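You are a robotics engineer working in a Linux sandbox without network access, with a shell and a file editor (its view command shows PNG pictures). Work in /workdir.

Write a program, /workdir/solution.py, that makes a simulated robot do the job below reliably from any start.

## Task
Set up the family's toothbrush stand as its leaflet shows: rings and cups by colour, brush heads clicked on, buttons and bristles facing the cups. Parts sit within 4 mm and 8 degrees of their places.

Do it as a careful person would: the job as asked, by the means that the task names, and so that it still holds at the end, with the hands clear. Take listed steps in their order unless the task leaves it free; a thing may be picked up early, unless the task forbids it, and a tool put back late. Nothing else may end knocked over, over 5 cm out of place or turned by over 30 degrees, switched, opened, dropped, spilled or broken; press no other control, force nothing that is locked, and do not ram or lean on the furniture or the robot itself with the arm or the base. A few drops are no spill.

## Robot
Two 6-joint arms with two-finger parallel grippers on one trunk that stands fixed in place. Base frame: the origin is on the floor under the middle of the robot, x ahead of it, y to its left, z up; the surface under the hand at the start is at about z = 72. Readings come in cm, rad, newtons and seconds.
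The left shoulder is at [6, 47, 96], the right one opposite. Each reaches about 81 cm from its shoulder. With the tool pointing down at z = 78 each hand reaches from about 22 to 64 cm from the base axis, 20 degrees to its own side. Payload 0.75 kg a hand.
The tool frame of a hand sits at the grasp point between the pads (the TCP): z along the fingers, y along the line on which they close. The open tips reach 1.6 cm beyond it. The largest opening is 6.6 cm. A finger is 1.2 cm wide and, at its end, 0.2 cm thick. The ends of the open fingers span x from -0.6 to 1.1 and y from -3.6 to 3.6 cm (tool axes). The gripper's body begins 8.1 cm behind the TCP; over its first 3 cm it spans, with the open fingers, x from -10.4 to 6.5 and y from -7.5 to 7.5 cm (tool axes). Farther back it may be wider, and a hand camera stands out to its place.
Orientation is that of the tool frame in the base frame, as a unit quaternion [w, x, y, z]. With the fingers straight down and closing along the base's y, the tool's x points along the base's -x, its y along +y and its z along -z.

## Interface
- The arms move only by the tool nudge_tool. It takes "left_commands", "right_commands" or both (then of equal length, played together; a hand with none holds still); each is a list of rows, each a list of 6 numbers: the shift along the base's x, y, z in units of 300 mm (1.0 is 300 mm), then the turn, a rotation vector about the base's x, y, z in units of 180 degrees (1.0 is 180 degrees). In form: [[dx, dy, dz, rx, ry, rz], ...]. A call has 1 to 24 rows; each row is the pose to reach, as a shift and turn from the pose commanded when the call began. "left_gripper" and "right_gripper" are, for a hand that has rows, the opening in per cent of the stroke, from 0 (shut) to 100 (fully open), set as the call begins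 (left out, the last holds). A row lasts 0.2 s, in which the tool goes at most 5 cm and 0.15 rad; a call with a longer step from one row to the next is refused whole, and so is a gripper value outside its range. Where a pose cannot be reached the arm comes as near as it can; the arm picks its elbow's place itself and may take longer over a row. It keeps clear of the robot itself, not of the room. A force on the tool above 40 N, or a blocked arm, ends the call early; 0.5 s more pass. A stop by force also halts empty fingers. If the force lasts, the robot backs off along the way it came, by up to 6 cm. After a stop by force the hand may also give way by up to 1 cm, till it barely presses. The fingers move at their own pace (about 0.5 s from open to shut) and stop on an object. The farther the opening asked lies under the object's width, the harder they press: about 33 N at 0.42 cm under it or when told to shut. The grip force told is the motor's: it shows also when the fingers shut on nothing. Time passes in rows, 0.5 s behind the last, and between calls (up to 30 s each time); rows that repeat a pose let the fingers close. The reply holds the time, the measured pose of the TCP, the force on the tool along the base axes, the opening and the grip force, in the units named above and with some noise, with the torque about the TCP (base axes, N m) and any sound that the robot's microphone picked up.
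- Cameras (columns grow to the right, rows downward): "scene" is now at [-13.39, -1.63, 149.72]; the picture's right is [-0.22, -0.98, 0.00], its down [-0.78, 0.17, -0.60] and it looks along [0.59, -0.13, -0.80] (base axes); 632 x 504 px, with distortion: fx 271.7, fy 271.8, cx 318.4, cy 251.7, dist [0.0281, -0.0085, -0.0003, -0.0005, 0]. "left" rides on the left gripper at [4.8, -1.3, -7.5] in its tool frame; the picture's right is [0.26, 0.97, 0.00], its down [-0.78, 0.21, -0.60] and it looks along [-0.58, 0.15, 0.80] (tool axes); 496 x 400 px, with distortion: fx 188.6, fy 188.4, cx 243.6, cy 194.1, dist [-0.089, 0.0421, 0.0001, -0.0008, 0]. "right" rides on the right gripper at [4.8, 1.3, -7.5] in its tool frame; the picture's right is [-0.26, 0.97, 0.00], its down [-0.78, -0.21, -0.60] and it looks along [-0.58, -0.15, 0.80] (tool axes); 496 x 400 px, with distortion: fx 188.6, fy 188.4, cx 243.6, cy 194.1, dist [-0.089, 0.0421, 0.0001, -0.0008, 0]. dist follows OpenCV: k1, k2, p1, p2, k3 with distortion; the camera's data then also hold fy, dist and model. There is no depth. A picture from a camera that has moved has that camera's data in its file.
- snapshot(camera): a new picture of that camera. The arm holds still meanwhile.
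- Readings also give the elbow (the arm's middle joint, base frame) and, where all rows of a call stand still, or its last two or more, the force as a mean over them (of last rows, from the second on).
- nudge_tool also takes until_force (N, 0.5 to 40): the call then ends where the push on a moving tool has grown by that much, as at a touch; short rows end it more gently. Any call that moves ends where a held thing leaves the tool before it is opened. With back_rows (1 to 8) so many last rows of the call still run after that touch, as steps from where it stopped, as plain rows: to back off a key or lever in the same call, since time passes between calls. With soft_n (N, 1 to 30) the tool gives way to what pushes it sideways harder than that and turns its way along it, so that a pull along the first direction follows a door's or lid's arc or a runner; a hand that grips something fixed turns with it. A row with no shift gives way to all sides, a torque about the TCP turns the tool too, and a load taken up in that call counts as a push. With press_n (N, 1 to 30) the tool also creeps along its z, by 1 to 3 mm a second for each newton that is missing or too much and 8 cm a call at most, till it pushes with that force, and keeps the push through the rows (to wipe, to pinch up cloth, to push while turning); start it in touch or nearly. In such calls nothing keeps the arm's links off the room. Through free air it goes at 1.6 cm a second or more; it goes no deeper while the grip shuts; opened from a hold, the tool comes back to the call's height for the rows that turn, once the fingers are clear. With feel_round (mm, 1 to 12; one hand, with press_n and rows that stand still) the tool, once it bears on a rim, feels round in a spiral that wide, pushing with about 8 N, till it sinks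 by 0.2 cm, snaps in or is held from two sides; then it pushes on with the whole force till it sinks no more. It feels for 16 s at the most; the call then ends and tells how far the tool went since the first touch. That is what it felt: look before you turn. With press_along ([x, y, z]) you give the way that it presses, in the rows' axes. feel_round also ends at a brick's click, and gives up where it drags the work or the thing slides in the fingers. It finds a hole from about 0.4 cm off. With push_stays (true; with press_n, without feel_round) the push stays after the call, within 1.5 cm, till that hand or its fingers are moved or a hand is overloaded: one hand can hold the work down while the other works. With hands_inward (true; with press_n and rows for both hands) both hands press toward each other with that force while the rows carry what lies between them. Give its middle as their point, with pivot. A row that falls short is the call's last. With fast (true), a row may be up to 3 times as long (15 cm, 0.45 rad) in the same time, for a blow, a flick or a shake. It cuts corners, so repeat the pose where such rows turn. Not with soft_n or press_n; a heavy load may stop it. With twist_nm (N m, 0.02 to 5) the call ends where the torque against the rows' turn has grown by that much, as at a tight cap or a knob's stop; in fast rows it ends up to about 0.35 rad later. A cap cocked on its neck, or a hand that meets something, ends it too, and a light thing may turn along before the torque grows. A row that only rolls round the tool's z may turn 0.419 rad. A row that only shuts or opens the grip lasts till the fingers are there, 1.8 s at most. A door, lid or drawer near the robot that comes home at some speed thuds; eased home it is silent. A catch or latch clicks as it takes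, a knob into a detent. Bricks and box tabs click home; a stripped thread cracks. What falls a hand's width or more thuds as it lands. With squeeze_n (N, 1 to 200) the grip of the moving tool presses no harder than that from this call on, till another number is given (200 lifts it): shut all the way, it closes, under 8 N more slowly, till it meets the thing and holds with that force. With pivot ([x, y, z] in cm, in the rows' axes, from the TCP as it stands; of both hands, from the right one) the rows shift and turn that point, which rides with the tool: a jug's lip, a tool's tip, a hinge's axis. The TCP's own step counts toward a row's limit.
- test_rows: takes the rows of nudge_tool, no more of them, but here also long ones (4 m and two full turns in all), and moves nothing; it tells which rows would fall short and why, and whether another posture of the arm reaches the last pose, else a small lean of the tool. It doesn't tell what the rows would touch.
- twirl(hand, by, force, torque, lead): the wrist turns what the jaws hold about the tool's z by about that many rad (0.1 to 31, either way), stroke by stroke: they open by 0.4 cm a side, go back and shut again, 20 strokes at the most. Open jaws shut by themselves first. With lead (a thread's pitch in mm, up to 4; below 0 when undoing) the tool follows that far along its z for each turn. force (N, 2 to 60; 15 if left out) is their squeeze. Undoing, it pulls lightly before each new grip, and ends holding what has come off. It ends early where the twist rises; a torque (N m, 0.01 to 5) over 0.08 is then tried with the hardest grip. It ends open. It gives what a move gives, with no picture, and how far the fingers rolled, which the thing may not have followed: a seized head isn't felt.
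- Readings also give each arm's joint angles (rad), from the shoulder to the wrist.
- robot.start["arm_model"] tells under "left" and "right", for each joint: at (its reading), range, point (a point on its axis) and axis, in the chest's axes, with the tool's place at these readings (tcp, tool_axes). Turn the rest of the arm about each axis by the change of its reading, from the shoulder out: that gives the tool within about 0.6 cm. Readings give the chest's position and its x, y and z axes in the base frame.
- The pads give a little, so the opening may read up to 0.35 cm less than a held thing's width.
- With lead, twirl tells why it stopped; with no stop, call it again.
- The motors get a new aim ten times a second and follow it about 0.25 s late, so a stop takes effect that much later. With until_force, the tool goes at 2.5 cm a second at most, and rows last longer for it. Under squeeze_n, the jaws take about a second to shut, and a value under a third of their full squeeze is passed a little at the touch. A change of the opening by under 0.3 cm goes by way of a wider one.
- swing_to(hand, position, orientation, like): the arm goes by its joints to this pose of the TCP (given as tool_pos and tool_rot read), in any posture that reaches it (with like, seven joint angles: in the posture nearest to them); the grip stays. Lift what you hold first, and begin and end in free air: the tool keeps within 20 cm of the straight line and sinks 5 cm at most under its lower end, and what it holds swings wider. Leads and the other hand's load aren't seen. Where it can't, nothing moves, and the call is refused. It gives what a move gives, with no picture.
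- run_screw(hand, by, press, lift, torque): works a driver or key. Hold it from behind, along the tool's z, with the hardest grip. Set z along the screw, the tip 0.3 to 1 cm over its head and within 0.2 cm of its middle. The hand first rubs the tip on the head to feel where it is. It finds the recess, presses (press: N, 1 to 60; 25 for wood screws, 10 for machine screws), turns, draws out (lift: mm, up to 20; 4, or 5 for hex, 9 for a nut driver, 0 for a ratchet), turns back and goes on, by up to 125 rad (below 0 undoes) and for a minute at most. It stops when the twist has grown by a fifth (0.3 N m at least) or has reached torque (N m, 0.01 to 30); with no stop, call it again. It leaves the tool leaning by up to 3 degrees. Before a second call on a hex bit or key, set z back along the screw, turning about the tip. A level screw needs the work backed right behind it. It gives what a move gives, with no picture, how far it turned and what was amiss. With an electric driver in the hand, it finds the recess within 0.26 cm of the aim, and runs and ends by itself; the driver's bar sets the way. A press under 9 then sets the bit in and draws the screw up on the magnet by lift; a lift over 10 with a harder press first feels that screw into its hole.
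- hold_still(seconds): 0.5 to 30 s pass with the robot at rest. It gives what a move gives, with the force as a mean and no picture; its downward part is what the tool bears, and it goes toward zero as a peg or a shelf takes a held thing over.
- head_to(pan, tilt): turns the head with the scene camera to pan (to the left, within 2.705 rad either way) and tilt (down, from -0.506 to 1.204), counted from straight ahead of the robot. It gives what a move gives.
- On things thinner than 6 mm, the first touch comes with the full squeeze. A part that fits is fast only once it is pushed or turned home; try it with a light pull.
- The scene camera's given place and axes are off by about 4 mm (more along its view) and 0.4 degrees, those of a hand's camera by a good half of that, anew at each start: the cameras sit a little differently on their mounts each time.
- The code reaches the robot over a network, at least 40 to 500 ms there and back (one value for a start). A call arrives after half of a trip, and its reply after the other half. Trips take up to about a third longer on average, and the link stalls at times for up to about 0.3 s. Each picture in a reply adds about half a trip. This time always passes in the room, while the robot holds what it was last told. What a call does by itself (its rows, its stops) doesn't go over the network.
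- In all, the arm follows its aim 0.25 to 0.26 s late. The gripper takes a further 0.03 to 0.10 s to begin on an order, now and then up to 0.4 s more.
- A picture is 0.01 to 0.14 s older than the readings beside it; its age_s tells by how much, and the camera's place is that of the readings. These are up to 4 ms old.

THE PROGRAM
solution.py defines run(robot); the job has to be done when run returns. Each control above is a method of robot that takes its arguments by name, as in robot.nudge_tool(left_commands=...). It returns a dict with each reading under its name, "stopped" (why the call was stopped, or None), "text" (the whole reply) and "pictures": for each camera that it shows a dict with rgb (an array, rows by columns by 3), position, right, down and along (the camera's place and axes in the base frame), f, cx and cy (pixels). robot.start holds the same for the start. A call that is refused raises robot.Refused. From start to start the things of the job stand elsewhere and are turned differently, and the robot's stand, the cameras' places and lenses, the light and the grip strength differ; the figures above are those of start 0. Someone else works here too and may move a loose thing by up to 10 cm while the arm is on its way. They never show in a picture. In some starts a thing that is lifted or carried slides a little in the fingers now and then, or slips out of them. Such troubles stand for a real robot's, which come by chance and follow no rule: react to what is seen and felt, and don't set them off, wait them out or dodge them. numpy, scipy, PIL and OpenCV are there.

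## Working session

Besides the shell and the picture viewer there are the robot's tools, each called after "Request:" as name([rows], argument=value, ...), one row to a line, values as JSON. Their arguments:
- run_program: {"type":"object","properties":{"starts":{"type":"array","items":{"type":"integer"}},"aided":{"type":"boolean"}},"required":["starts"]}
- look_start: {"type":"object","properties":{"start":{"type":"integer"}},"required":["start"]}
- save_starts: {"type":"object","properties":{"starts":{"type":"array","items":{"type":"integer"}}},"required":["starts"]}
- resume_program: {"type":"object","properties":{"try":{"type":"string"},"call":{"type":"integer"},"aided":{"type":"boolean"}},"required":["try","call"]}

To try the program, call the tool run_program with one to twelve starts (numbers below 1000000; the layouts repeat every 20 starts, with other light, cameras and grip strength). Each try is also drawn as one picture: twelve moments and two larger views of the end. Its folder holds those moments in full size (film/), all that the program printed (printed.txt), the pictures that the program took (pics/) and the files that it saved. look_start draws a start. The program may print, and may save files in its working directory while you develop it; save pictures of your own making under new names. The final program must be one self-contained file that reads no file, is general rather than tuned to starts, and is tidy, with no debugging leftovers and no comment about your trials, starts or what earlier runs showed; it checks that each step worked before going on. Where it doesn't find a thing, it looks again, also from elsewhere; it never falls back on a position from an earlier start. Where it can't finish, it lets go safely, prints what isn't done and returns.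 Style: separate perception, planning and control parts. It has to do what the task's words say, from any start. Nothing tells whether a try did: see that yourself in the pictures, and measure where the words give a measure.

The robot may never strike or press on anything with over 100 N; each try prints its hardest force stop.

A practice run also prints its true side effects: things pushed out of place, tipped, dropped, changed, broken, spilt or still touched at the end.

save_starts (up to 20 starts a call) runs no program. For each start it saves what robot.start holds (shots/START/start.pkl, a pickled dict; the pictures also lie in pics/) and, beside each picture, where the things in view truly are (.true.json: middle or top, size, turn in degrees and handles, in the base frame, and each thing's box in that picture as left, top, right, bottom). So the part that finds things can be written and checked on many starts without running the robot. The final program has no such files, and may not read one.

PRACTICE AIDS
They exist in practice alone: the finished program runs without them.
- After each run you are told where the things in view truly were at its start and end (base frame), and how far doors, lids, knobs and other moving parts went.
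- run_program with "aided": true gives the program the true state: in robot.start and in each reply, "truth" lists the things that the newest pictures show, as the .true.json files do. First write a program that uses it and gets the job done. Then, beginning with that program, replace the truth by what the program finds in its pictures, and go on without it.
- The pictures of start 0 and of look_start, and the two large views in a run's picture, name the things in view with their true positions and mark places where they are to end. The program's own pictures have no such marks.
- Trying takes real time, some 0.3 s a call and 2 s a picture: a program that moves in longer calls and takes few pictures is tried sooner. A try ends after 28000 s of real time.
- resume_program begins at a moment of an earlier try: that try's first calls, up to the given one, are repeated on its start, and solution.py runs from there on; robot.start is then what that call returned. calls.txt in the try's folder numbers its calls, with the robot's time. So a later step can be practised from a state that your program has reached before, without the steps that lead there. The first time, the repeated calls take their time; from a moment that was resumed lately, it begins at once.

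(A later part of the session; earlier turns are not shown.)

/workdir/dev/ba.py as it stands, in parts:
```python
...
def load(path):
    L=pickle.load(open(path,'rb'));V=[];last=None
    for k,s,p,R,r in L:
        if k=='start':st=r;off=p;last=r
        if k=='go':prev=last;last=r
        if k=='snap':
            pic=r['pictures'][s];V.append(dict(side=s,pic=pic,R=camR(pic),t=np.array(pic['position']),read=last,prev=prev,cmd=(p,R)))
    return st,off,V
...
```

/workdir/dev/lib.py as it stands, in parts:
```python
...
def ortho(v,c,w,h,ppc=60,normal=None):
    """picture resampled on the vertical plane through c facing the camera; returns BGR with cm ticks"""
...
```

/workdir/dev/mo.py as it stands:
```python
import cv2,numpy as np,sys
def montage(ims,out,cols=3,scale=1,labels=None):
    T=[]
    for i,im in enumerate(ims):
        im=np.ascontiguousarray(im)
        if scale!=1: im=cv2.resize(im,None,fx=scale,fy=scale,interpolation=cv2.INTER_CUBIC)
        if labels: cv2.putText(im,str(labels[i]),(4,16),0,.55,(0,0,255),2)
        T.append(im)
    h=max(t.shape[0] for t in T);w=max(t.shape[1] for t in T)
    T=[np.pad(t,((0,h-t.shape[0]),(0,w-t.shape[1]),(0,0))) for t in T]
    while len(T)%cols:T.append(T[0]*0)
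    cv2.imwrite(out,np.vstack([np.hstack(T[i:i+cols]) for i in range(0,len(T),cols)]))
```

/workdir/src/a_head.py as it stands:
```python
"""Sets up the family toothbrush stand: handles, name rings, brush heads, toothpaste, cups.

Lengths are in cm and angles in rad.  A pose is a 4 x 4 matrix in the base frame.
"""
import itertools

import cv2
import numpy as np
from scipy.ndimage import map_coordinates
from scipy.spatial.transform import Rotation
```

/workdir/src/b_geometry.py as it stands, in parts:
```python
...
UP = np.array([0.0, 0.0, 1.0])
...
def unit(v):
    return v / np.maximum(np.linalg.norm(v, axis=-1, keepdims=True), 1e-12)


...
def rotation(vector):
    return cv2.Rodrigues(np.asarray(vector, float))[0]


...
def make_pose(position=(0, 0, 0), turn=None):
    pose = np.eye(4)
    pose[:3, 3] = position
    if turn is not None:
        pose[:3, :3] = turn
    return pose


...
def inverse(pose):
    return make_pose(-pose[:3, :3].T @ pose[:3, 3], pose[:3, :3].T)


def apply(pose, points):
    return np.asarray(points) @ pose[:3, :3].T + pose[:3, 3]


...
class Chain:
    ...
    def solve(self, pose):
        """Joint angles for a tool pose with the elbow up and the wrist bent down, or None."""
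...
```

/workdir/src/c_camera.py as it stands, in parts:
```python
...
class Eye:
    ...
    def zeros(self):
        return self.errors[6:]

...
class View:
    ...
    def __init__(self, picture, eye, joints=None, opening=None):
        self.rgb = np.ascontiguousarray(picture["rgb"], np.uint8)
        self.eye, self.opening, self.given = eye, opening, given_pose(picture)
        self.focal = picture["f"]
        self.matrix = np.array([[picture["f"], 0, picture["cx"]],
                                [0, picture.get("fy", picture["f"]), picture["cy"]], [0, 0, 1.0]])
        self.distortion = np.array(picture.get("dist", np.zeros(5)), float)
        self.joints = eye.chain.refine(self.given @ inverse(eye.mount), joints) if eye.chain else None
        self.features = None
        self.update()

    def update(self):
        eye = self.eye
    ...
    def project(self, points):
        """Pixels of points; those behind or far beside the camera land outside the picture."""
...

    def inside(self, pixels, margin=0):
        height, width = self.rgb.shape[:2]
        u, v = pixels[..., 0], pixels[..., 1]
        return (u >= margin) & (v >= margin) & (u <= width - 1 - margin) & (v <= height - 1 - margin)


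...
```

View /workdir/pics/a.png

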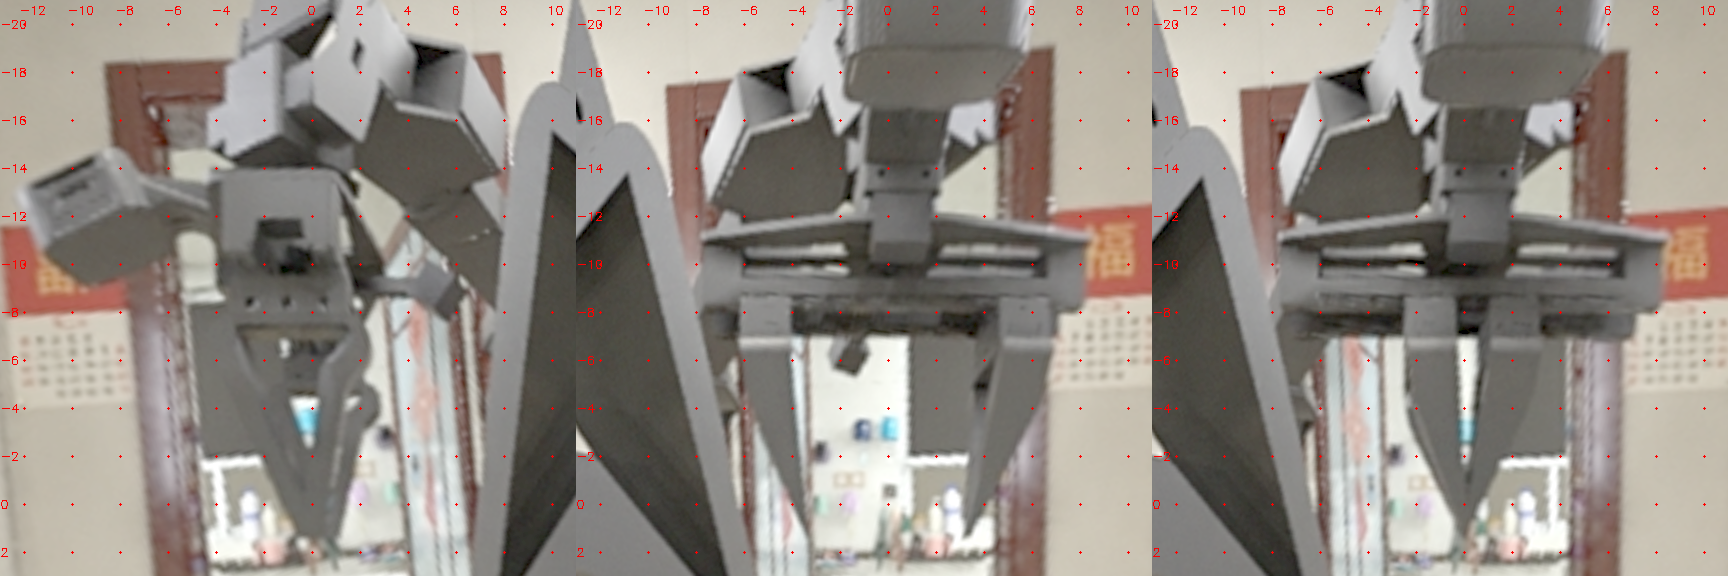

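View /workdir/pics/b.png

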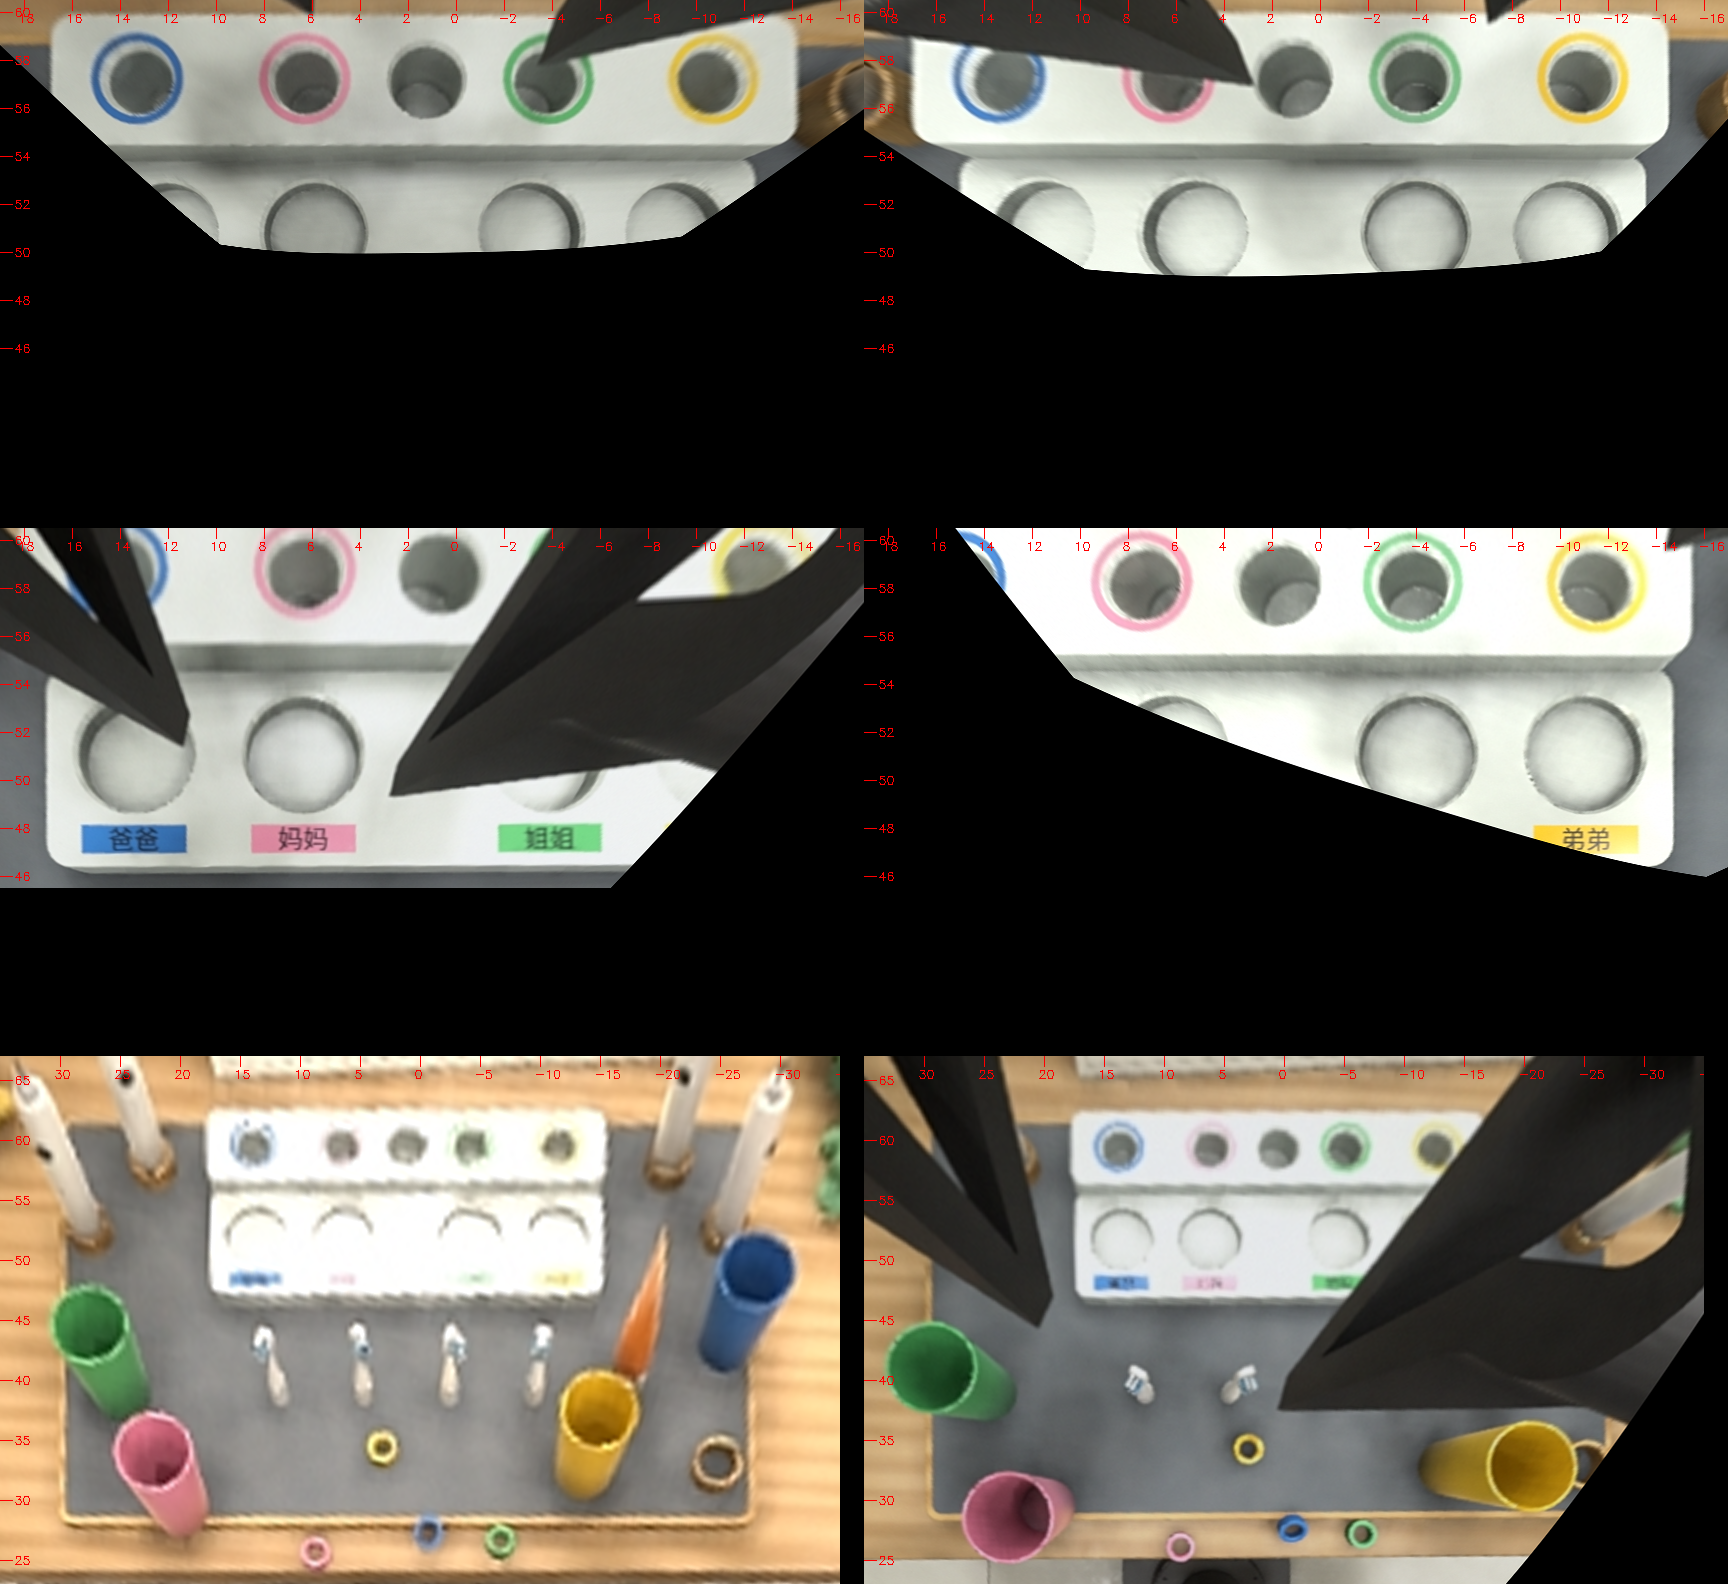

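```bash
cd /workdir/dev; export OMP_NUM_THREADS=1 OPENBLAS_NUM_THREADS=1; cat > t4.py <<'E'
from lib import *
eyes,V,W=pickle.load(open('cal0.pkl','rb'))
ims=[ortho(W[i],[39.5,-17,79.2],6,15,42) for i in(13,15,16,17)]+[ortho(W[i],[57.5,-20.4,80],5,16,42) for i in(16,18,13)]+[ortho(W[i],[57.5,22.1,80],5,16,42) for i in(5,11)]
ims2=[ortho(W[10],[38.7,24.6,77],8,11,42),ortho(W[14],[42.8,-25.3,77],8,11,42),ortho(W[9],[38.7,24.6,77],8,11,42),ortho(W[12],[28.6,4,72.5],12,4,42,(-1,0,0))]
montage(ims,'../pics/a.png',9);a=cv2.imread('../pics/a.png');montage(ims2,'../pics/b.png',4);b=cv2.imread('../pics/b.png');montage([a,b],'../pics/a.png',1)
a=cv2.imread('../pics/a.png');cv2.imwrite('../pics/a.png',a[:1140])
E
python3 t4.py
```

```text
(no output)
```

View /workdir/pics/a.png

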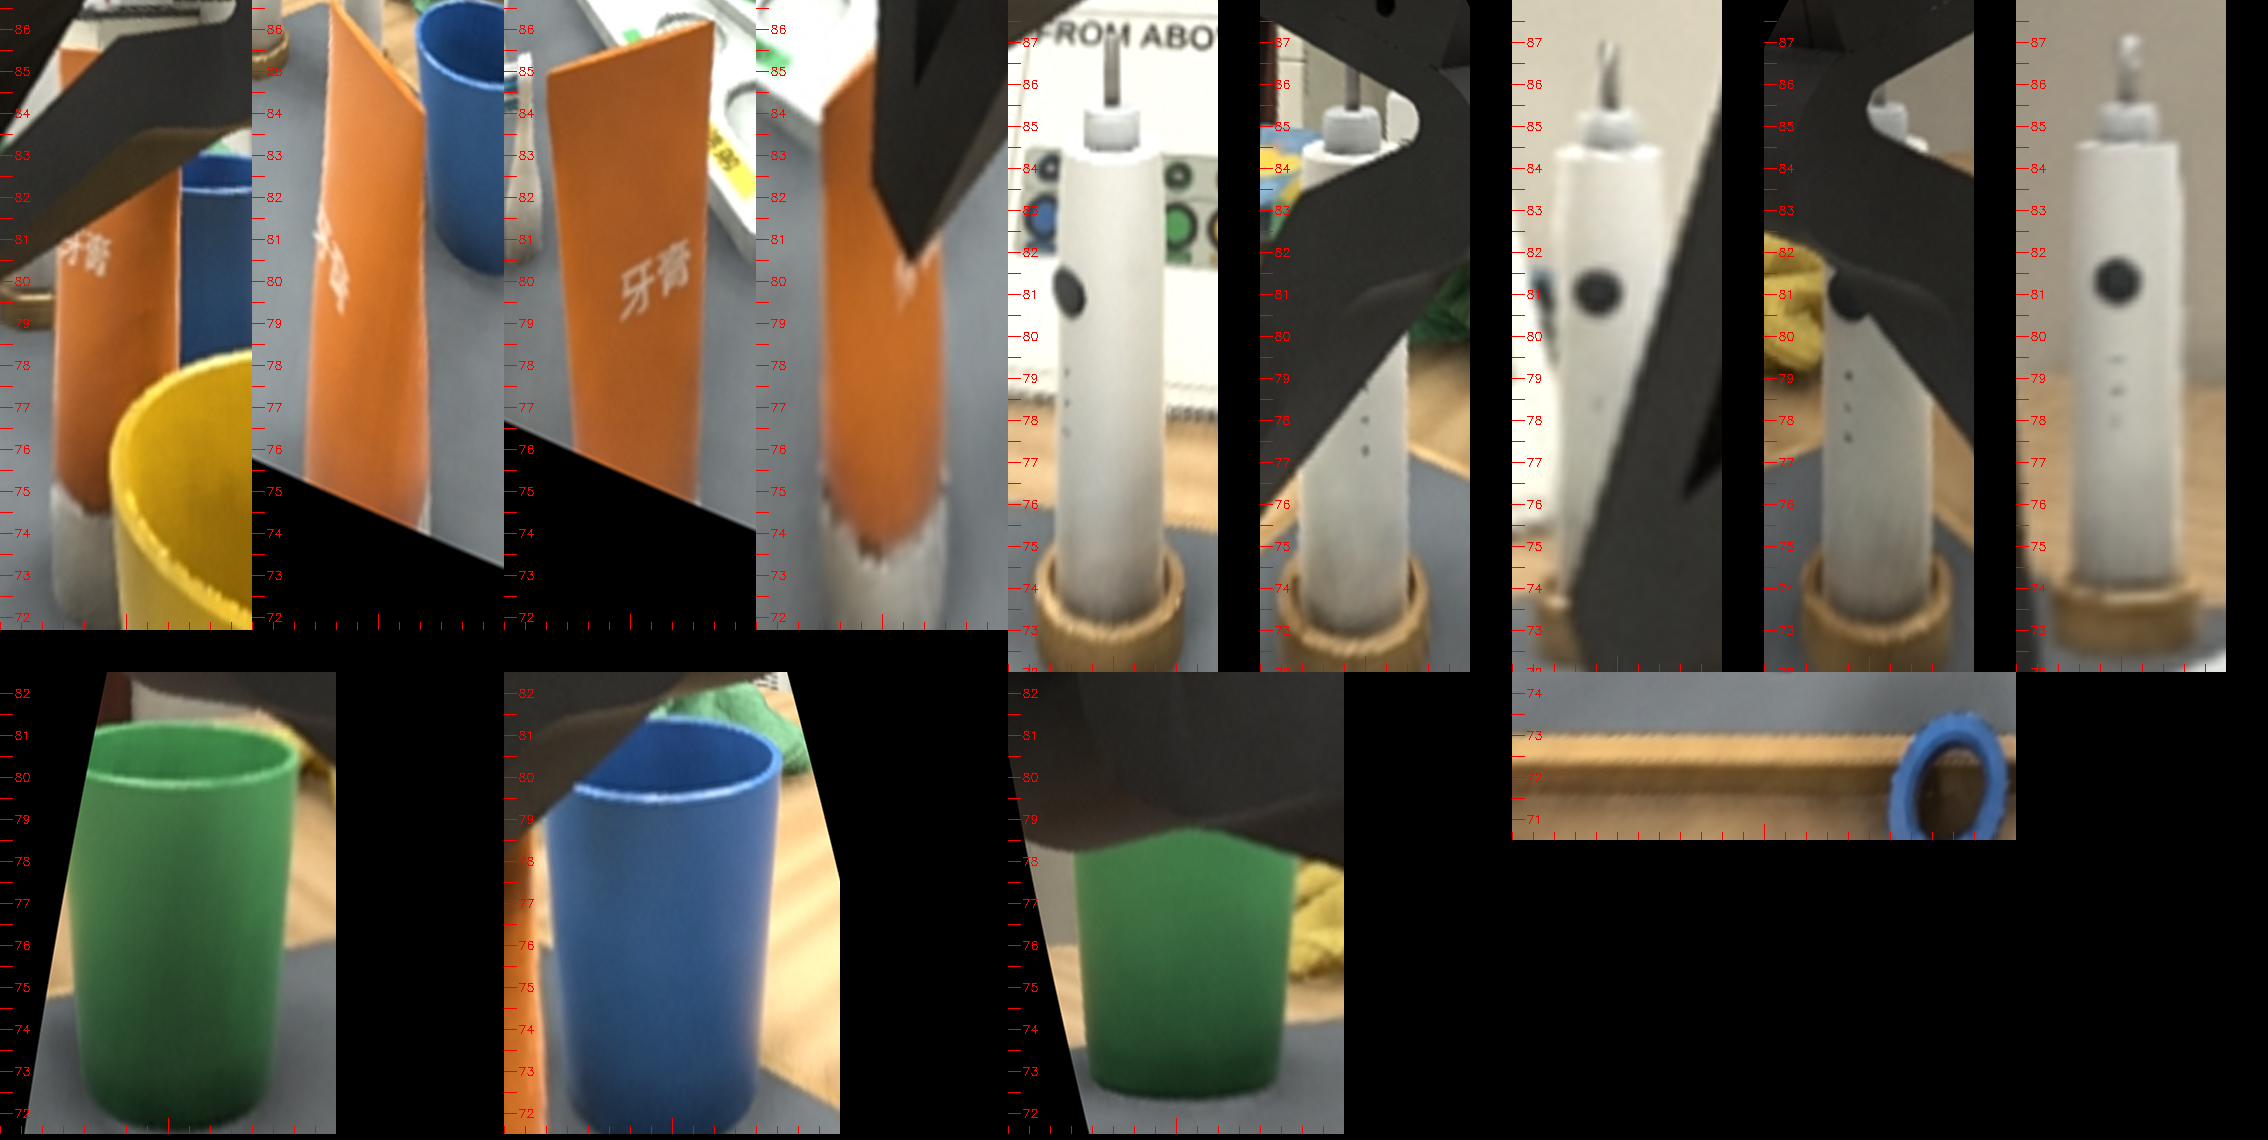

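```bash
cd /workdir
cat > src/bb_shapes.py <<'E'


# ======================================================================================
# The shapes of the parts and of the gripper
# ======================================================================================

def circle(centre, radius, count=36):
    """Points of a level circle, and their tangents."""
    angle = (np.arange(count) + 0.5) * 2 * np.pi / count
    spoke = np.c_[np.cos(angle), np.sin(angle), np.zeros(count)]
    return centre + radius * spoke, np.cross(UP, spoke)


def line(a, b, count):
    a, b = np.array(a, float), np.array(b, float)
    share = (np.arange(count)[:, None] + 0.5) / count
    return a + (b - a) * share, np.tile(unit(b - a), (count, 1))


def join(curves):
    return tuple(np.vstack(part) for part in zip(*curves))


class Shape:
    """A stack of oval sections along z, with its foot at the origin and its front toward +x.

    A section is (z, radius) or (z, half depth, half width, forward offset).  rims are the
    circles (z, radius) and seams the straight lines that show as edges besides the outline.
    """

    def __init__(self, kind, sections, rims=(), seams=(), bore=None, step=0.25):
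        self.kind, self.bore = kind, bore
        self.sections = np.array([s if len(s) == 4 else (s[0], s[1], s[1], 0) for s in sections], float)
        self.height = self.sections[-1, 0]
        self.radius = (self.sections[:, 1:3].max(axis=1) + np.abs(self.sections[:, 3])).max()
        self.middle = UP * self.height / 2
        self.extent = np.hypot(self.radius, self.height / 2)
        rows, slopes = [], []
        for low, high in zip(self.sections, self.sections[1:]):
            if high[0] - low[0] > 0.3:
                count = max(3, int((high[0] - low[0]) / step))
                rows += [low + (high - low) * (i + 0.7) / (count + 0.4) for i in range(count)]
                slopes += [(high - low) / (high[0] - low[0])] * count
        self.rows, self.slopes = np.array(rows), np.array(slopes)
        self.creases = join([circle(UP * z, r, int(16 + 14 * r)) for z, r in rims] + [line(*s) for s in seams])
        self.cloud = self.skin(np.linspace(0, self.height, int(self.height / 0.6) + 2), int(4 + 7 * self.radius))

    def section_at(self, z):
        return [np.interp(z, self.sections[:, 0], self.sections[:, i]) for i in (1, 2, 3)]

    def skin(self, heights, count):
        angle = np.arange(count) * 2 * np.pi / count
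        depth, width, offset = (v[:, None] for v in self.section_at(np.asarray(heights)))
        x, y = offset + depth * np.cos(angle), width * np.sin(angle)
        return np.stack([x, y, np.asarray(heights)[:, None] + 0 * x], -1).reshape(-1, 3)

    def distance(self, points):
        """About how far points lie outside the shape, taken as filled."""
        z = points[..., 2]
        best = np.inf
        for level in (z, z - 0.8):
            level = np.clip(level, 0, self.height)
            depth, width, offset = self.section_at(level)
            x, y = points[..., 0] - offset, points[..., 1]
            side = np.hypot(x, y) * (1 - 1 / np.maximum(np.hypot(x / depth, y / width), 1e-6))
            side = np.where(side > 0, np.minimum(side, np.hypot(x, np.maximum(np.abs(y) - width, 0))), side)
            gap = np.abs(z - level)
            best = np.minimum(best, np.where(gap > 0, np.hypot(np.maximum(side, 0), gap), side))
        return best

    def contains(self, points, skin=0.04):
        z = points[..., 2]
        depth, width, offset = self.section_at(z)
        x, y = points[..., 0] - offset, points[..., 1]
        solid = (z > skin) & (z < self.height - skin) & (np.hypot(x / (depth - skin), y / (width - skin)) < 1)
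        if self.bore:
            solid &= np.hypot(x, y) > np.interp(z, *zip(*self.bore)) + skin * (z > self.bore[0][0])
        return solid

    def hides(self, points, eye):
        """Which of the points the shape hides from the eye; both in the shape's frame."""
        way = unit(eye - points)
        reach = 2 * self.extent * np.linspace(0.1, 1, 40) ** 2
        if np.linalg.norm(points - self.middle, axis=1).max() > self.extent + 0.5:
            level = np.maximum((way[:, :2] ** 2).sum(axis=1), 1e-6)
            nearest = np.clip(-(points[:, :2] * way[:, :2]).sum(axis=1) / level, 0, None)
            reach = nearest[:, None] + np.linspace(-1, 1, 15) * self.radius / np.sqrt(level)[:, None]
            reach = np.clip(reach, 0.15, np.linalg.norm(eye - points, axis=1)[:, None])
        return self.contains(points[:, None] + way[:, None] * np.atleast_2d(reach)[..., None]).any(axis=1)

    def outline(self, eye):
        """Where the sight lines from the eye graze the shape: points and tangents."""
        z, depth, width, offset = self.rows.T
        _, d_depth, d_width, d_offset = self.slopes.T
        angle = np.linspace(0, 2 * np.pi, 49)[:, None]
        cos, sin, rise = np.cos(angle), np.sin(angle), eye[2] - z
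        facing = (width * cos * (eye[0] - offset - depth * cos - (d_offset + d_depth * cos) * rise)
                  + depth * sin * (eye[1] - width * sin - d_width * sin * rise))
        k, i = np.nonzero(facing[:-1] * facing[1:] < 0)
        at = (k + facing[k, i] / (facing[k, i] - facing[k + 1, i])) * 2 * np.pi / 48
        cos, sin = np.cos(at), np.sin(at)
        points = np.c_[offset[i] + depth[i] * cos, width[i] * sin, z[i]]
        return points, unit(np.c_[d_offset[i] + d_depth[i] * cos, d_width[i] * sin, np.ones(len(i))])

    def edges(self, eye):
        points, tangents = join([self.outline(eye), self.creases])
        seen = ~self.hides(points, eye)
        return points[seen], tangents[seen]


SHOULDER, NECK_TOP, BUTTON = 11.7, 12.65, np.array([1.3, 0.0, 8.3])
HANDLE = Shape("handle", [(0, 1.27), (8, 1.27), (10.4, 1.22), (SHOULDER - 0.1, 1.15), (SHOULDER, 1.1), (SHOULDER + 0.01, 0.66),
                          (NECK_TOP - 0.1, 0.66), (NECK_TOP, 0.56), (NECK_TOP + 0.01, 0.18), (14.4, 0.18)],
               rims=[(0.03, 1.26), (SHOULDER - 0.05, 1.14), (SHOULDER + 0.02, 0.66), (NECK_TOP - 0.05, 0.63)])
RING = Shape("ring", [(0, 1.16), (0.9, 1.16)], rims=[(0.02, 1.15), (0.88, 1.15), (0.8, 0.72)],
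             bore=[(0, 0.72), (0.8, 0.72), (0.9, 0.82)], step=0.2)
HEAD = Shape("head", [(0, 0.69), (1.85, 0.69), (3, 0.54), (4.1, 0.33), (5.3, 0.29), (5.5, 0.8, 0.5, 0.5), (5.75, 0.85, 0.56, 0.5),
                      (7.2, 0.85, 0.56, 0.5), (7.45, 0.8, 0.4, 0.5), (7.6, 0.25, 0.25, 0)], rims=[(0.02, 0.68)], step=0.2)
CAP = 2.2
TUBE = Shape("tube", [(0, 1.5), (CAP, 1.5), (4, 1.42, 1.56, 0), (8, 0.92, 1.9, 0), (12.7, 0.1, 2.25, 0)],
             rims=[(0.02, 1.49), (CAP, 1.5)], seams=[((0, -2.1, 12.7), (0, 2.1, 12.7), 16)], step=0.35)
CUP = Shape("cup", [(0, 2.25), (7.8, 2.9)], rims=[(0.02, 2.24), (7.77, 2.9), (7.8, 2.72)],
            bore=[(0.3, -1), (0.31, 2.1), (7.8, 2.72)], step=0.3)
E
cat > src/d_fit.py <<'E'


# ======================================================================================
# Perception: fitting a shape's edges to pictures
# ======================================================================================

def sample(image, pixels, method=cv2.INTER_LINEAR):
    grid = np.asarray(pixels, np.float32)
    flat = grid.reshape(-1, 2)
    padded = np.resize(flat, (-(-len(flat) // 512) * 512 or 512, 2)).reshape(-1, 512, 2)
    values = cv2.remap(image, padded, None, method, borderMode=cv2.BORDER_REPLICATE)
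    return values.reshape(padded.size // 2, -1)[:len(flat)].reshape(grid.shape[:-1] + image.shape[2:])


def freedom(shift, turn, axes=np.eye(3)):
    """The expected shifts and turns along and about three axes, as columns of six numbers."""
    columns = np.kron(np.eye(2), axes) * np.r_[np.broadcast_to(shift, 3), np.broadcast_to(turn, 3)]
    return columns[:, np.abs(columns).sum(axis=0) > 0]


class Traces:
    """The picture edges found across each edge point of a shape, in one view."""

    STEP = 0.5

    def __init__(self, view, shape, pose, pivot, columns, reach, screens):
        points, tangents = shape.edges(apply(inverse(pose), view.position))
        points, tangents = apply(pose, points), tangents @ pose[:3, :3].T
        pixels = view.project(points)
        seen = view.shows(pixels)
        for screen in screens:
            if seen.any():
                seen[seen] = ~screen.hides(points[seen], view.position)
        points, tangents, self.pixels = points[seen], tangents[seen], pixels[seen]
        self.count, self.points = len(points), points
        if self.count < 6:
            return
        along = unit(view.project(points + 0.01 * tangents) - self.pixels)
        self.normals = along[:, ::-1] * [1, -1]
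        slope = np.stack([((view.project(points + 0.01 * axis) - self.pixels) * self.normals).sum(axis=1) / 0.01
                          for axis in np.eye(3)], -1)
        spoke = points - pose[:3, 3]
        spoke -= 0.9 * np.outer(spoke @ pose[:3, 2] - getattr(shape, "height", 0) / 2, pose[:3, 2])
        outward = np.sign((slope * spoke).sum(axis=1))
        self.rows = np.c_[slope, np.cross(points - pivot, slope)] @ columns
        self.nuisance = np.c_[slope * view.doubt, outward * 0.2]
        reach = np.clip(reach * np.median(np.linalg.norm(self.rows, axis=1)), 2, 40)
        self.offsets = np.arange(-int(reach / self.STEP) - 1, int(reach / self.STEP) + 2) * self.STEP
        spots = self.pixels[:, None] + self.normals[:, None] * self.offsets[:, None]
        gx, gy = (sample(g, spots, cv2.INTER_CUBIC) for g in view.gradients)
        across = np.linalg.norm(gx * self.normals[:, :1, None] + gy * self.normals[:, 1:, None], axis=2)
        slant = np.linalg.norm(gx * along[:, :1, None] + gy * along[:, 1:, None], axis=2)
        left, mid, right = across[:, :-2], across[:, 1:-1], across[:, 2:]
        peak = (mid >= left) & (mid > right) & view.shows(spots[:, 1:-1])
        clean = np.maximum(mid - 1.2 * slant[:, 1:-1] - 1.5, 0) * peak
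        self.strength = clean / (clean + 5)
        self.places = self.offsets[1:-1] + self.STEP * (right - left) / np.maximum(2 * (2 * mid - left - right), 1e-6) * peak

    def table(self, width):
        """For each point and each offset, how well a picture edge lies there."""
        table = self.strength.copy()
        for k in range(1, min(int(2.5 * width / self.STEP) + 1, table.shape[1])):
            fall = np.exp(-0.5 * (k * self.STEP / width) ** 2)
            table[:, k:] = np.maximum(table[:, k:], self.strength[:, :-k] * fall)
            table[:, :-k] = np.maximum(table[:, :-k], self.strength[:, k:] * fall)
        return np.pad(table, ((0, 0), (1, 1)))

    def score(self, table, trials):
        index = np.clip(np.rint((trials @ self.rows.T - self.offsets[0]) / self.STEP), 0, table.shape[1] - 1)
        return table[np.arange(self.count), index.astype(int)].sum(axis=1)

    def nearest(self, expected, width):
        """The edge that best answers each point: its offset and its weight."""
        merit = self.strength * np.exp(-0.5 * ((self.places - expected[:, None]) / width) ** 2)
        best = (np.arange(self.count), merit.argmax(axis=1))
        return self.places[best], merit[best]


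class Fit:
    """Moves a shape, within its freedom, till its edges lie on those in the views."""

    def __init__(self, shape, pose, views, columns, pivot=None, screens=(), search=True):
        self.pose, self.support, self.count = pose, 0.0, 0
        self.spread = np.linalg.norm(columns[:3], axis=1).max()
        pivot = apply(pose, shape.middle) if pivot is None else np.asarray(pivot)
        value = np.zeros(columns.shape[1])
        for reach in ((2.5, 0.6) if search else ()) + (0, 0, 0):
            traces = [Traces(v, shape, self.pose, pivot + columns[:3] @ value, columns, reach, screens) for v in views]
            self.traces = [t for t in traces if t.count >= 6]
            if not self.traces:
                self.pose, self.support, self.count = pose, 0.0, 0
                return
            value = value + (self.search(value, reach / 2.5) if reach else self.settle(value))
            move = columns @ value
            self.pose = make_pose(pivot + move[:3], rotation(move[3:])) @ make_pose(-pivot) @ pose
        self.value = value
        self.covariance = columns @ np.linalg.inv(self.hessian) @ columns.T
        self.spread = np.sqrt(np.linalg.eigvalsh(self.covariance[:3, :3])[-1])

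    def search(self, value, size):
        """Random trials round the best few so far, in ever closer rounds."""
        chance = np.random.default_rng(0)
        best = np.zeros((1, len(value)))
        scale = np.median(np.concatenate([np.linalg.norm(t.rows, axis=1) for t in self.traces]))
        sway = np.sqrt(np.mean(np.vstack([t.rows for t in self.traces]) ** 2, axis=0))
        for share in (1.2, 0.4, 0.2, 0.1, 0.05):
            width = float(np.clip(0.2 * share * size * scale, 0.6, 2.0))
            steps = np.minimum(size, share * size * scale / np.maximum(sway, 1e-6)) if share < 1 else share * size
            trials = np.repeat(best, 500 // len(best) * (3 if share > 1 else 1), axis=0)
            trials = np.vstack([best, trials + chance.normal(size=trials.shape) * steps])
            merit = sum(t.score(t.table(width), trials) for t in self.traces) / sum(t.count for t in self.traces)
            merit -= 0.008 * ((trials + value) ** 2).sum(axis=1)
            best = trials[np.argsort(-merit)[:12]]
        return best[0]

    def settle(self, value):
        """Weighted least squares; each view may be off as a whole by its doubt."""
        step, slips = np.zeros(len(value)), [np.zeros(4) for _ in self.traces]
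        for width in (1.3, 0.9, 0.7):
            hessian, gradient, parts, self.merits = np.eye(len(value)), -value.copy(), [], []
            for trace, slip in zip(self.traces, slips):
                place, weight = trace.nearest(trace.rows @ step + trace.nuisance @ slip, width)
                self.merits.append(weight)
                weight = weight / 0.6 ** 2
                own = np.linalg.inv(np.eye(4) + trace.nuisance.T @ (trace.nuisance * weight[:, None]))
                shared = trace.rows.T @ (trace.nuisance * weight[:, None])
                pull = trace.nuisance.T @ (place * weight)
                hessian += trace.rows.T @ (trace.rows * weight[:, None]) - shared @ own @ shared.T
                gradient += trace.rows.T @ (place * weight) - shared @ own @ pull
                parts.append((own, shared, pull))
            step = np.linalg.solve(hessian, gradient)
            slips = [own @ (pull - shared.T @ step) for own, shared, pull in parts]
        self.hessian, self.count = hessian, sum(t.count for t in self.traces)
        self.support = float(np.concatenate(self.merits).mean())
        return step
E
python3 - <<'E'
import re
p='/workdir/src/c_camera.py';s=open(p).read()
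s=s.replace('''        self.features = None
        self.update()
''','''        self.features = None
        self.doubt = 0.03 if eye.chain else 0.15
        self.update()
''')
s=s.replace('''    def inside(self, pixels, margin=0):
        height, width = self.rgb.shape[:2]
        u, v = pixels[..., 0], pixels[..., 1]
        return (u >= margin) & (v >= margin) & (u <= width - 1 - margin) & (v <= height - 1 - margin)
''','''    def shows(self, pixels):
        """Which pixels lie in the picture and clear of the camera's own fingers."""
        height, width = self.rgb.shape[:2]
        u, v = np.rint(pixels[..., 0]).astype(int), np.rint(pixels[..., 1]).astype(int)
        inside = (u >= 2) & (v >= 2) & (u < width - 2) & (v < height - 2)
        return inside & ~self.blocked[np.clip(v, 0, height - 1), np.clip(u, 0, width - 1)]

    @cached_property
    def blocked(self):
        mask = np.zeros(self.rgb.shape[:2], np.uint8)
        if self.eye.chain:
            for corners in finger_pieces(self.opening):
                wires = [np.linspace(a, b, 8) for a, b in itertools.combinations(corners, 2)]
                local = apply(inverse(self.eye.seat), np.vstack(wires))
                local = local[local[:, 2] > 0.3 * np.linalg.norm(local, axis=1)]
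                if len(local) > 2:
                    hull = cv2.convexHull((local[:, :2] / local[:, 2:]).astype(np.float32))[:, 0]
                    rim = np.linspace(hull, np.roll(hull, -1, axis=0), 6, axis=1).reshape(-1, 2)
                    pixels = self.project(apply(self.pose, np.c_[rim, np.ones(len(rim))]))
                    cv2.fillPoly(mask, [np.rint(pixels).astype(np.int32)], 1)
        return cv2.dilate(mask, np.ones((5, 5))) > 0

    @cached_property
    def gradients(self):
        smooth = cv2.GaussianBlur(self.rgb.astype(np.float32), (0, 0), 0.5)
        return [cv2.Scharr(smooth, cv2.CV_32F, dx, 1 - dx, scale=1 / 32) for dx in (1, 0)]
''')
open(p,'w').write(s)
p='/workdir/src/a_head.py';s=open(p).read()
s=s.replace('import itertools\n','import itertools\nfrom functools import cached_property\n').replace('from scipy.ndimage import map_coordinates\n','')
open(p,'w').write(s)
E
cd dev; cat > t5.py <<'E'
from lib import *
eyes,V,W=pickle.load(open('cal0.pkl','rb'))
ims=[]
for i in(4,24,25):
    v=W[i];im=(255*(v.rgb[...,::-1]/255.)**.5).astype(np.uint8);im=cv2.resize(im,None,fx=2,fy=2,interpolation=cv2.INTER_CUBIC)
    for sg in(1,-1):
        for x in(-.6,.6):
            u=v.project(apply(v.tool,[x,sg*v.opening/2,1.6]));cv2.circle(im,tuple(np.rint(u*2+.5).astype(int).tolist()),2,(0,0,255),-1)
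    for x in range(0,496,50):cv2.putText(im,str(x),(x*2,12),0,.4,(0,0,255));cv2.line(im,(x*2,0),(x*2,20),(0,0,255))
    for x in range(100,400,50):cv2.putText(im,str(x),(0,x*2-200),0,.4,(0,0,255)) if 0 else None
    ims.append(im[240:]);print(v.opening)
montage(ims,'../pics/a.png',2)
E
python3 t5.py
```

```text
6.61
2.4
0.0
```

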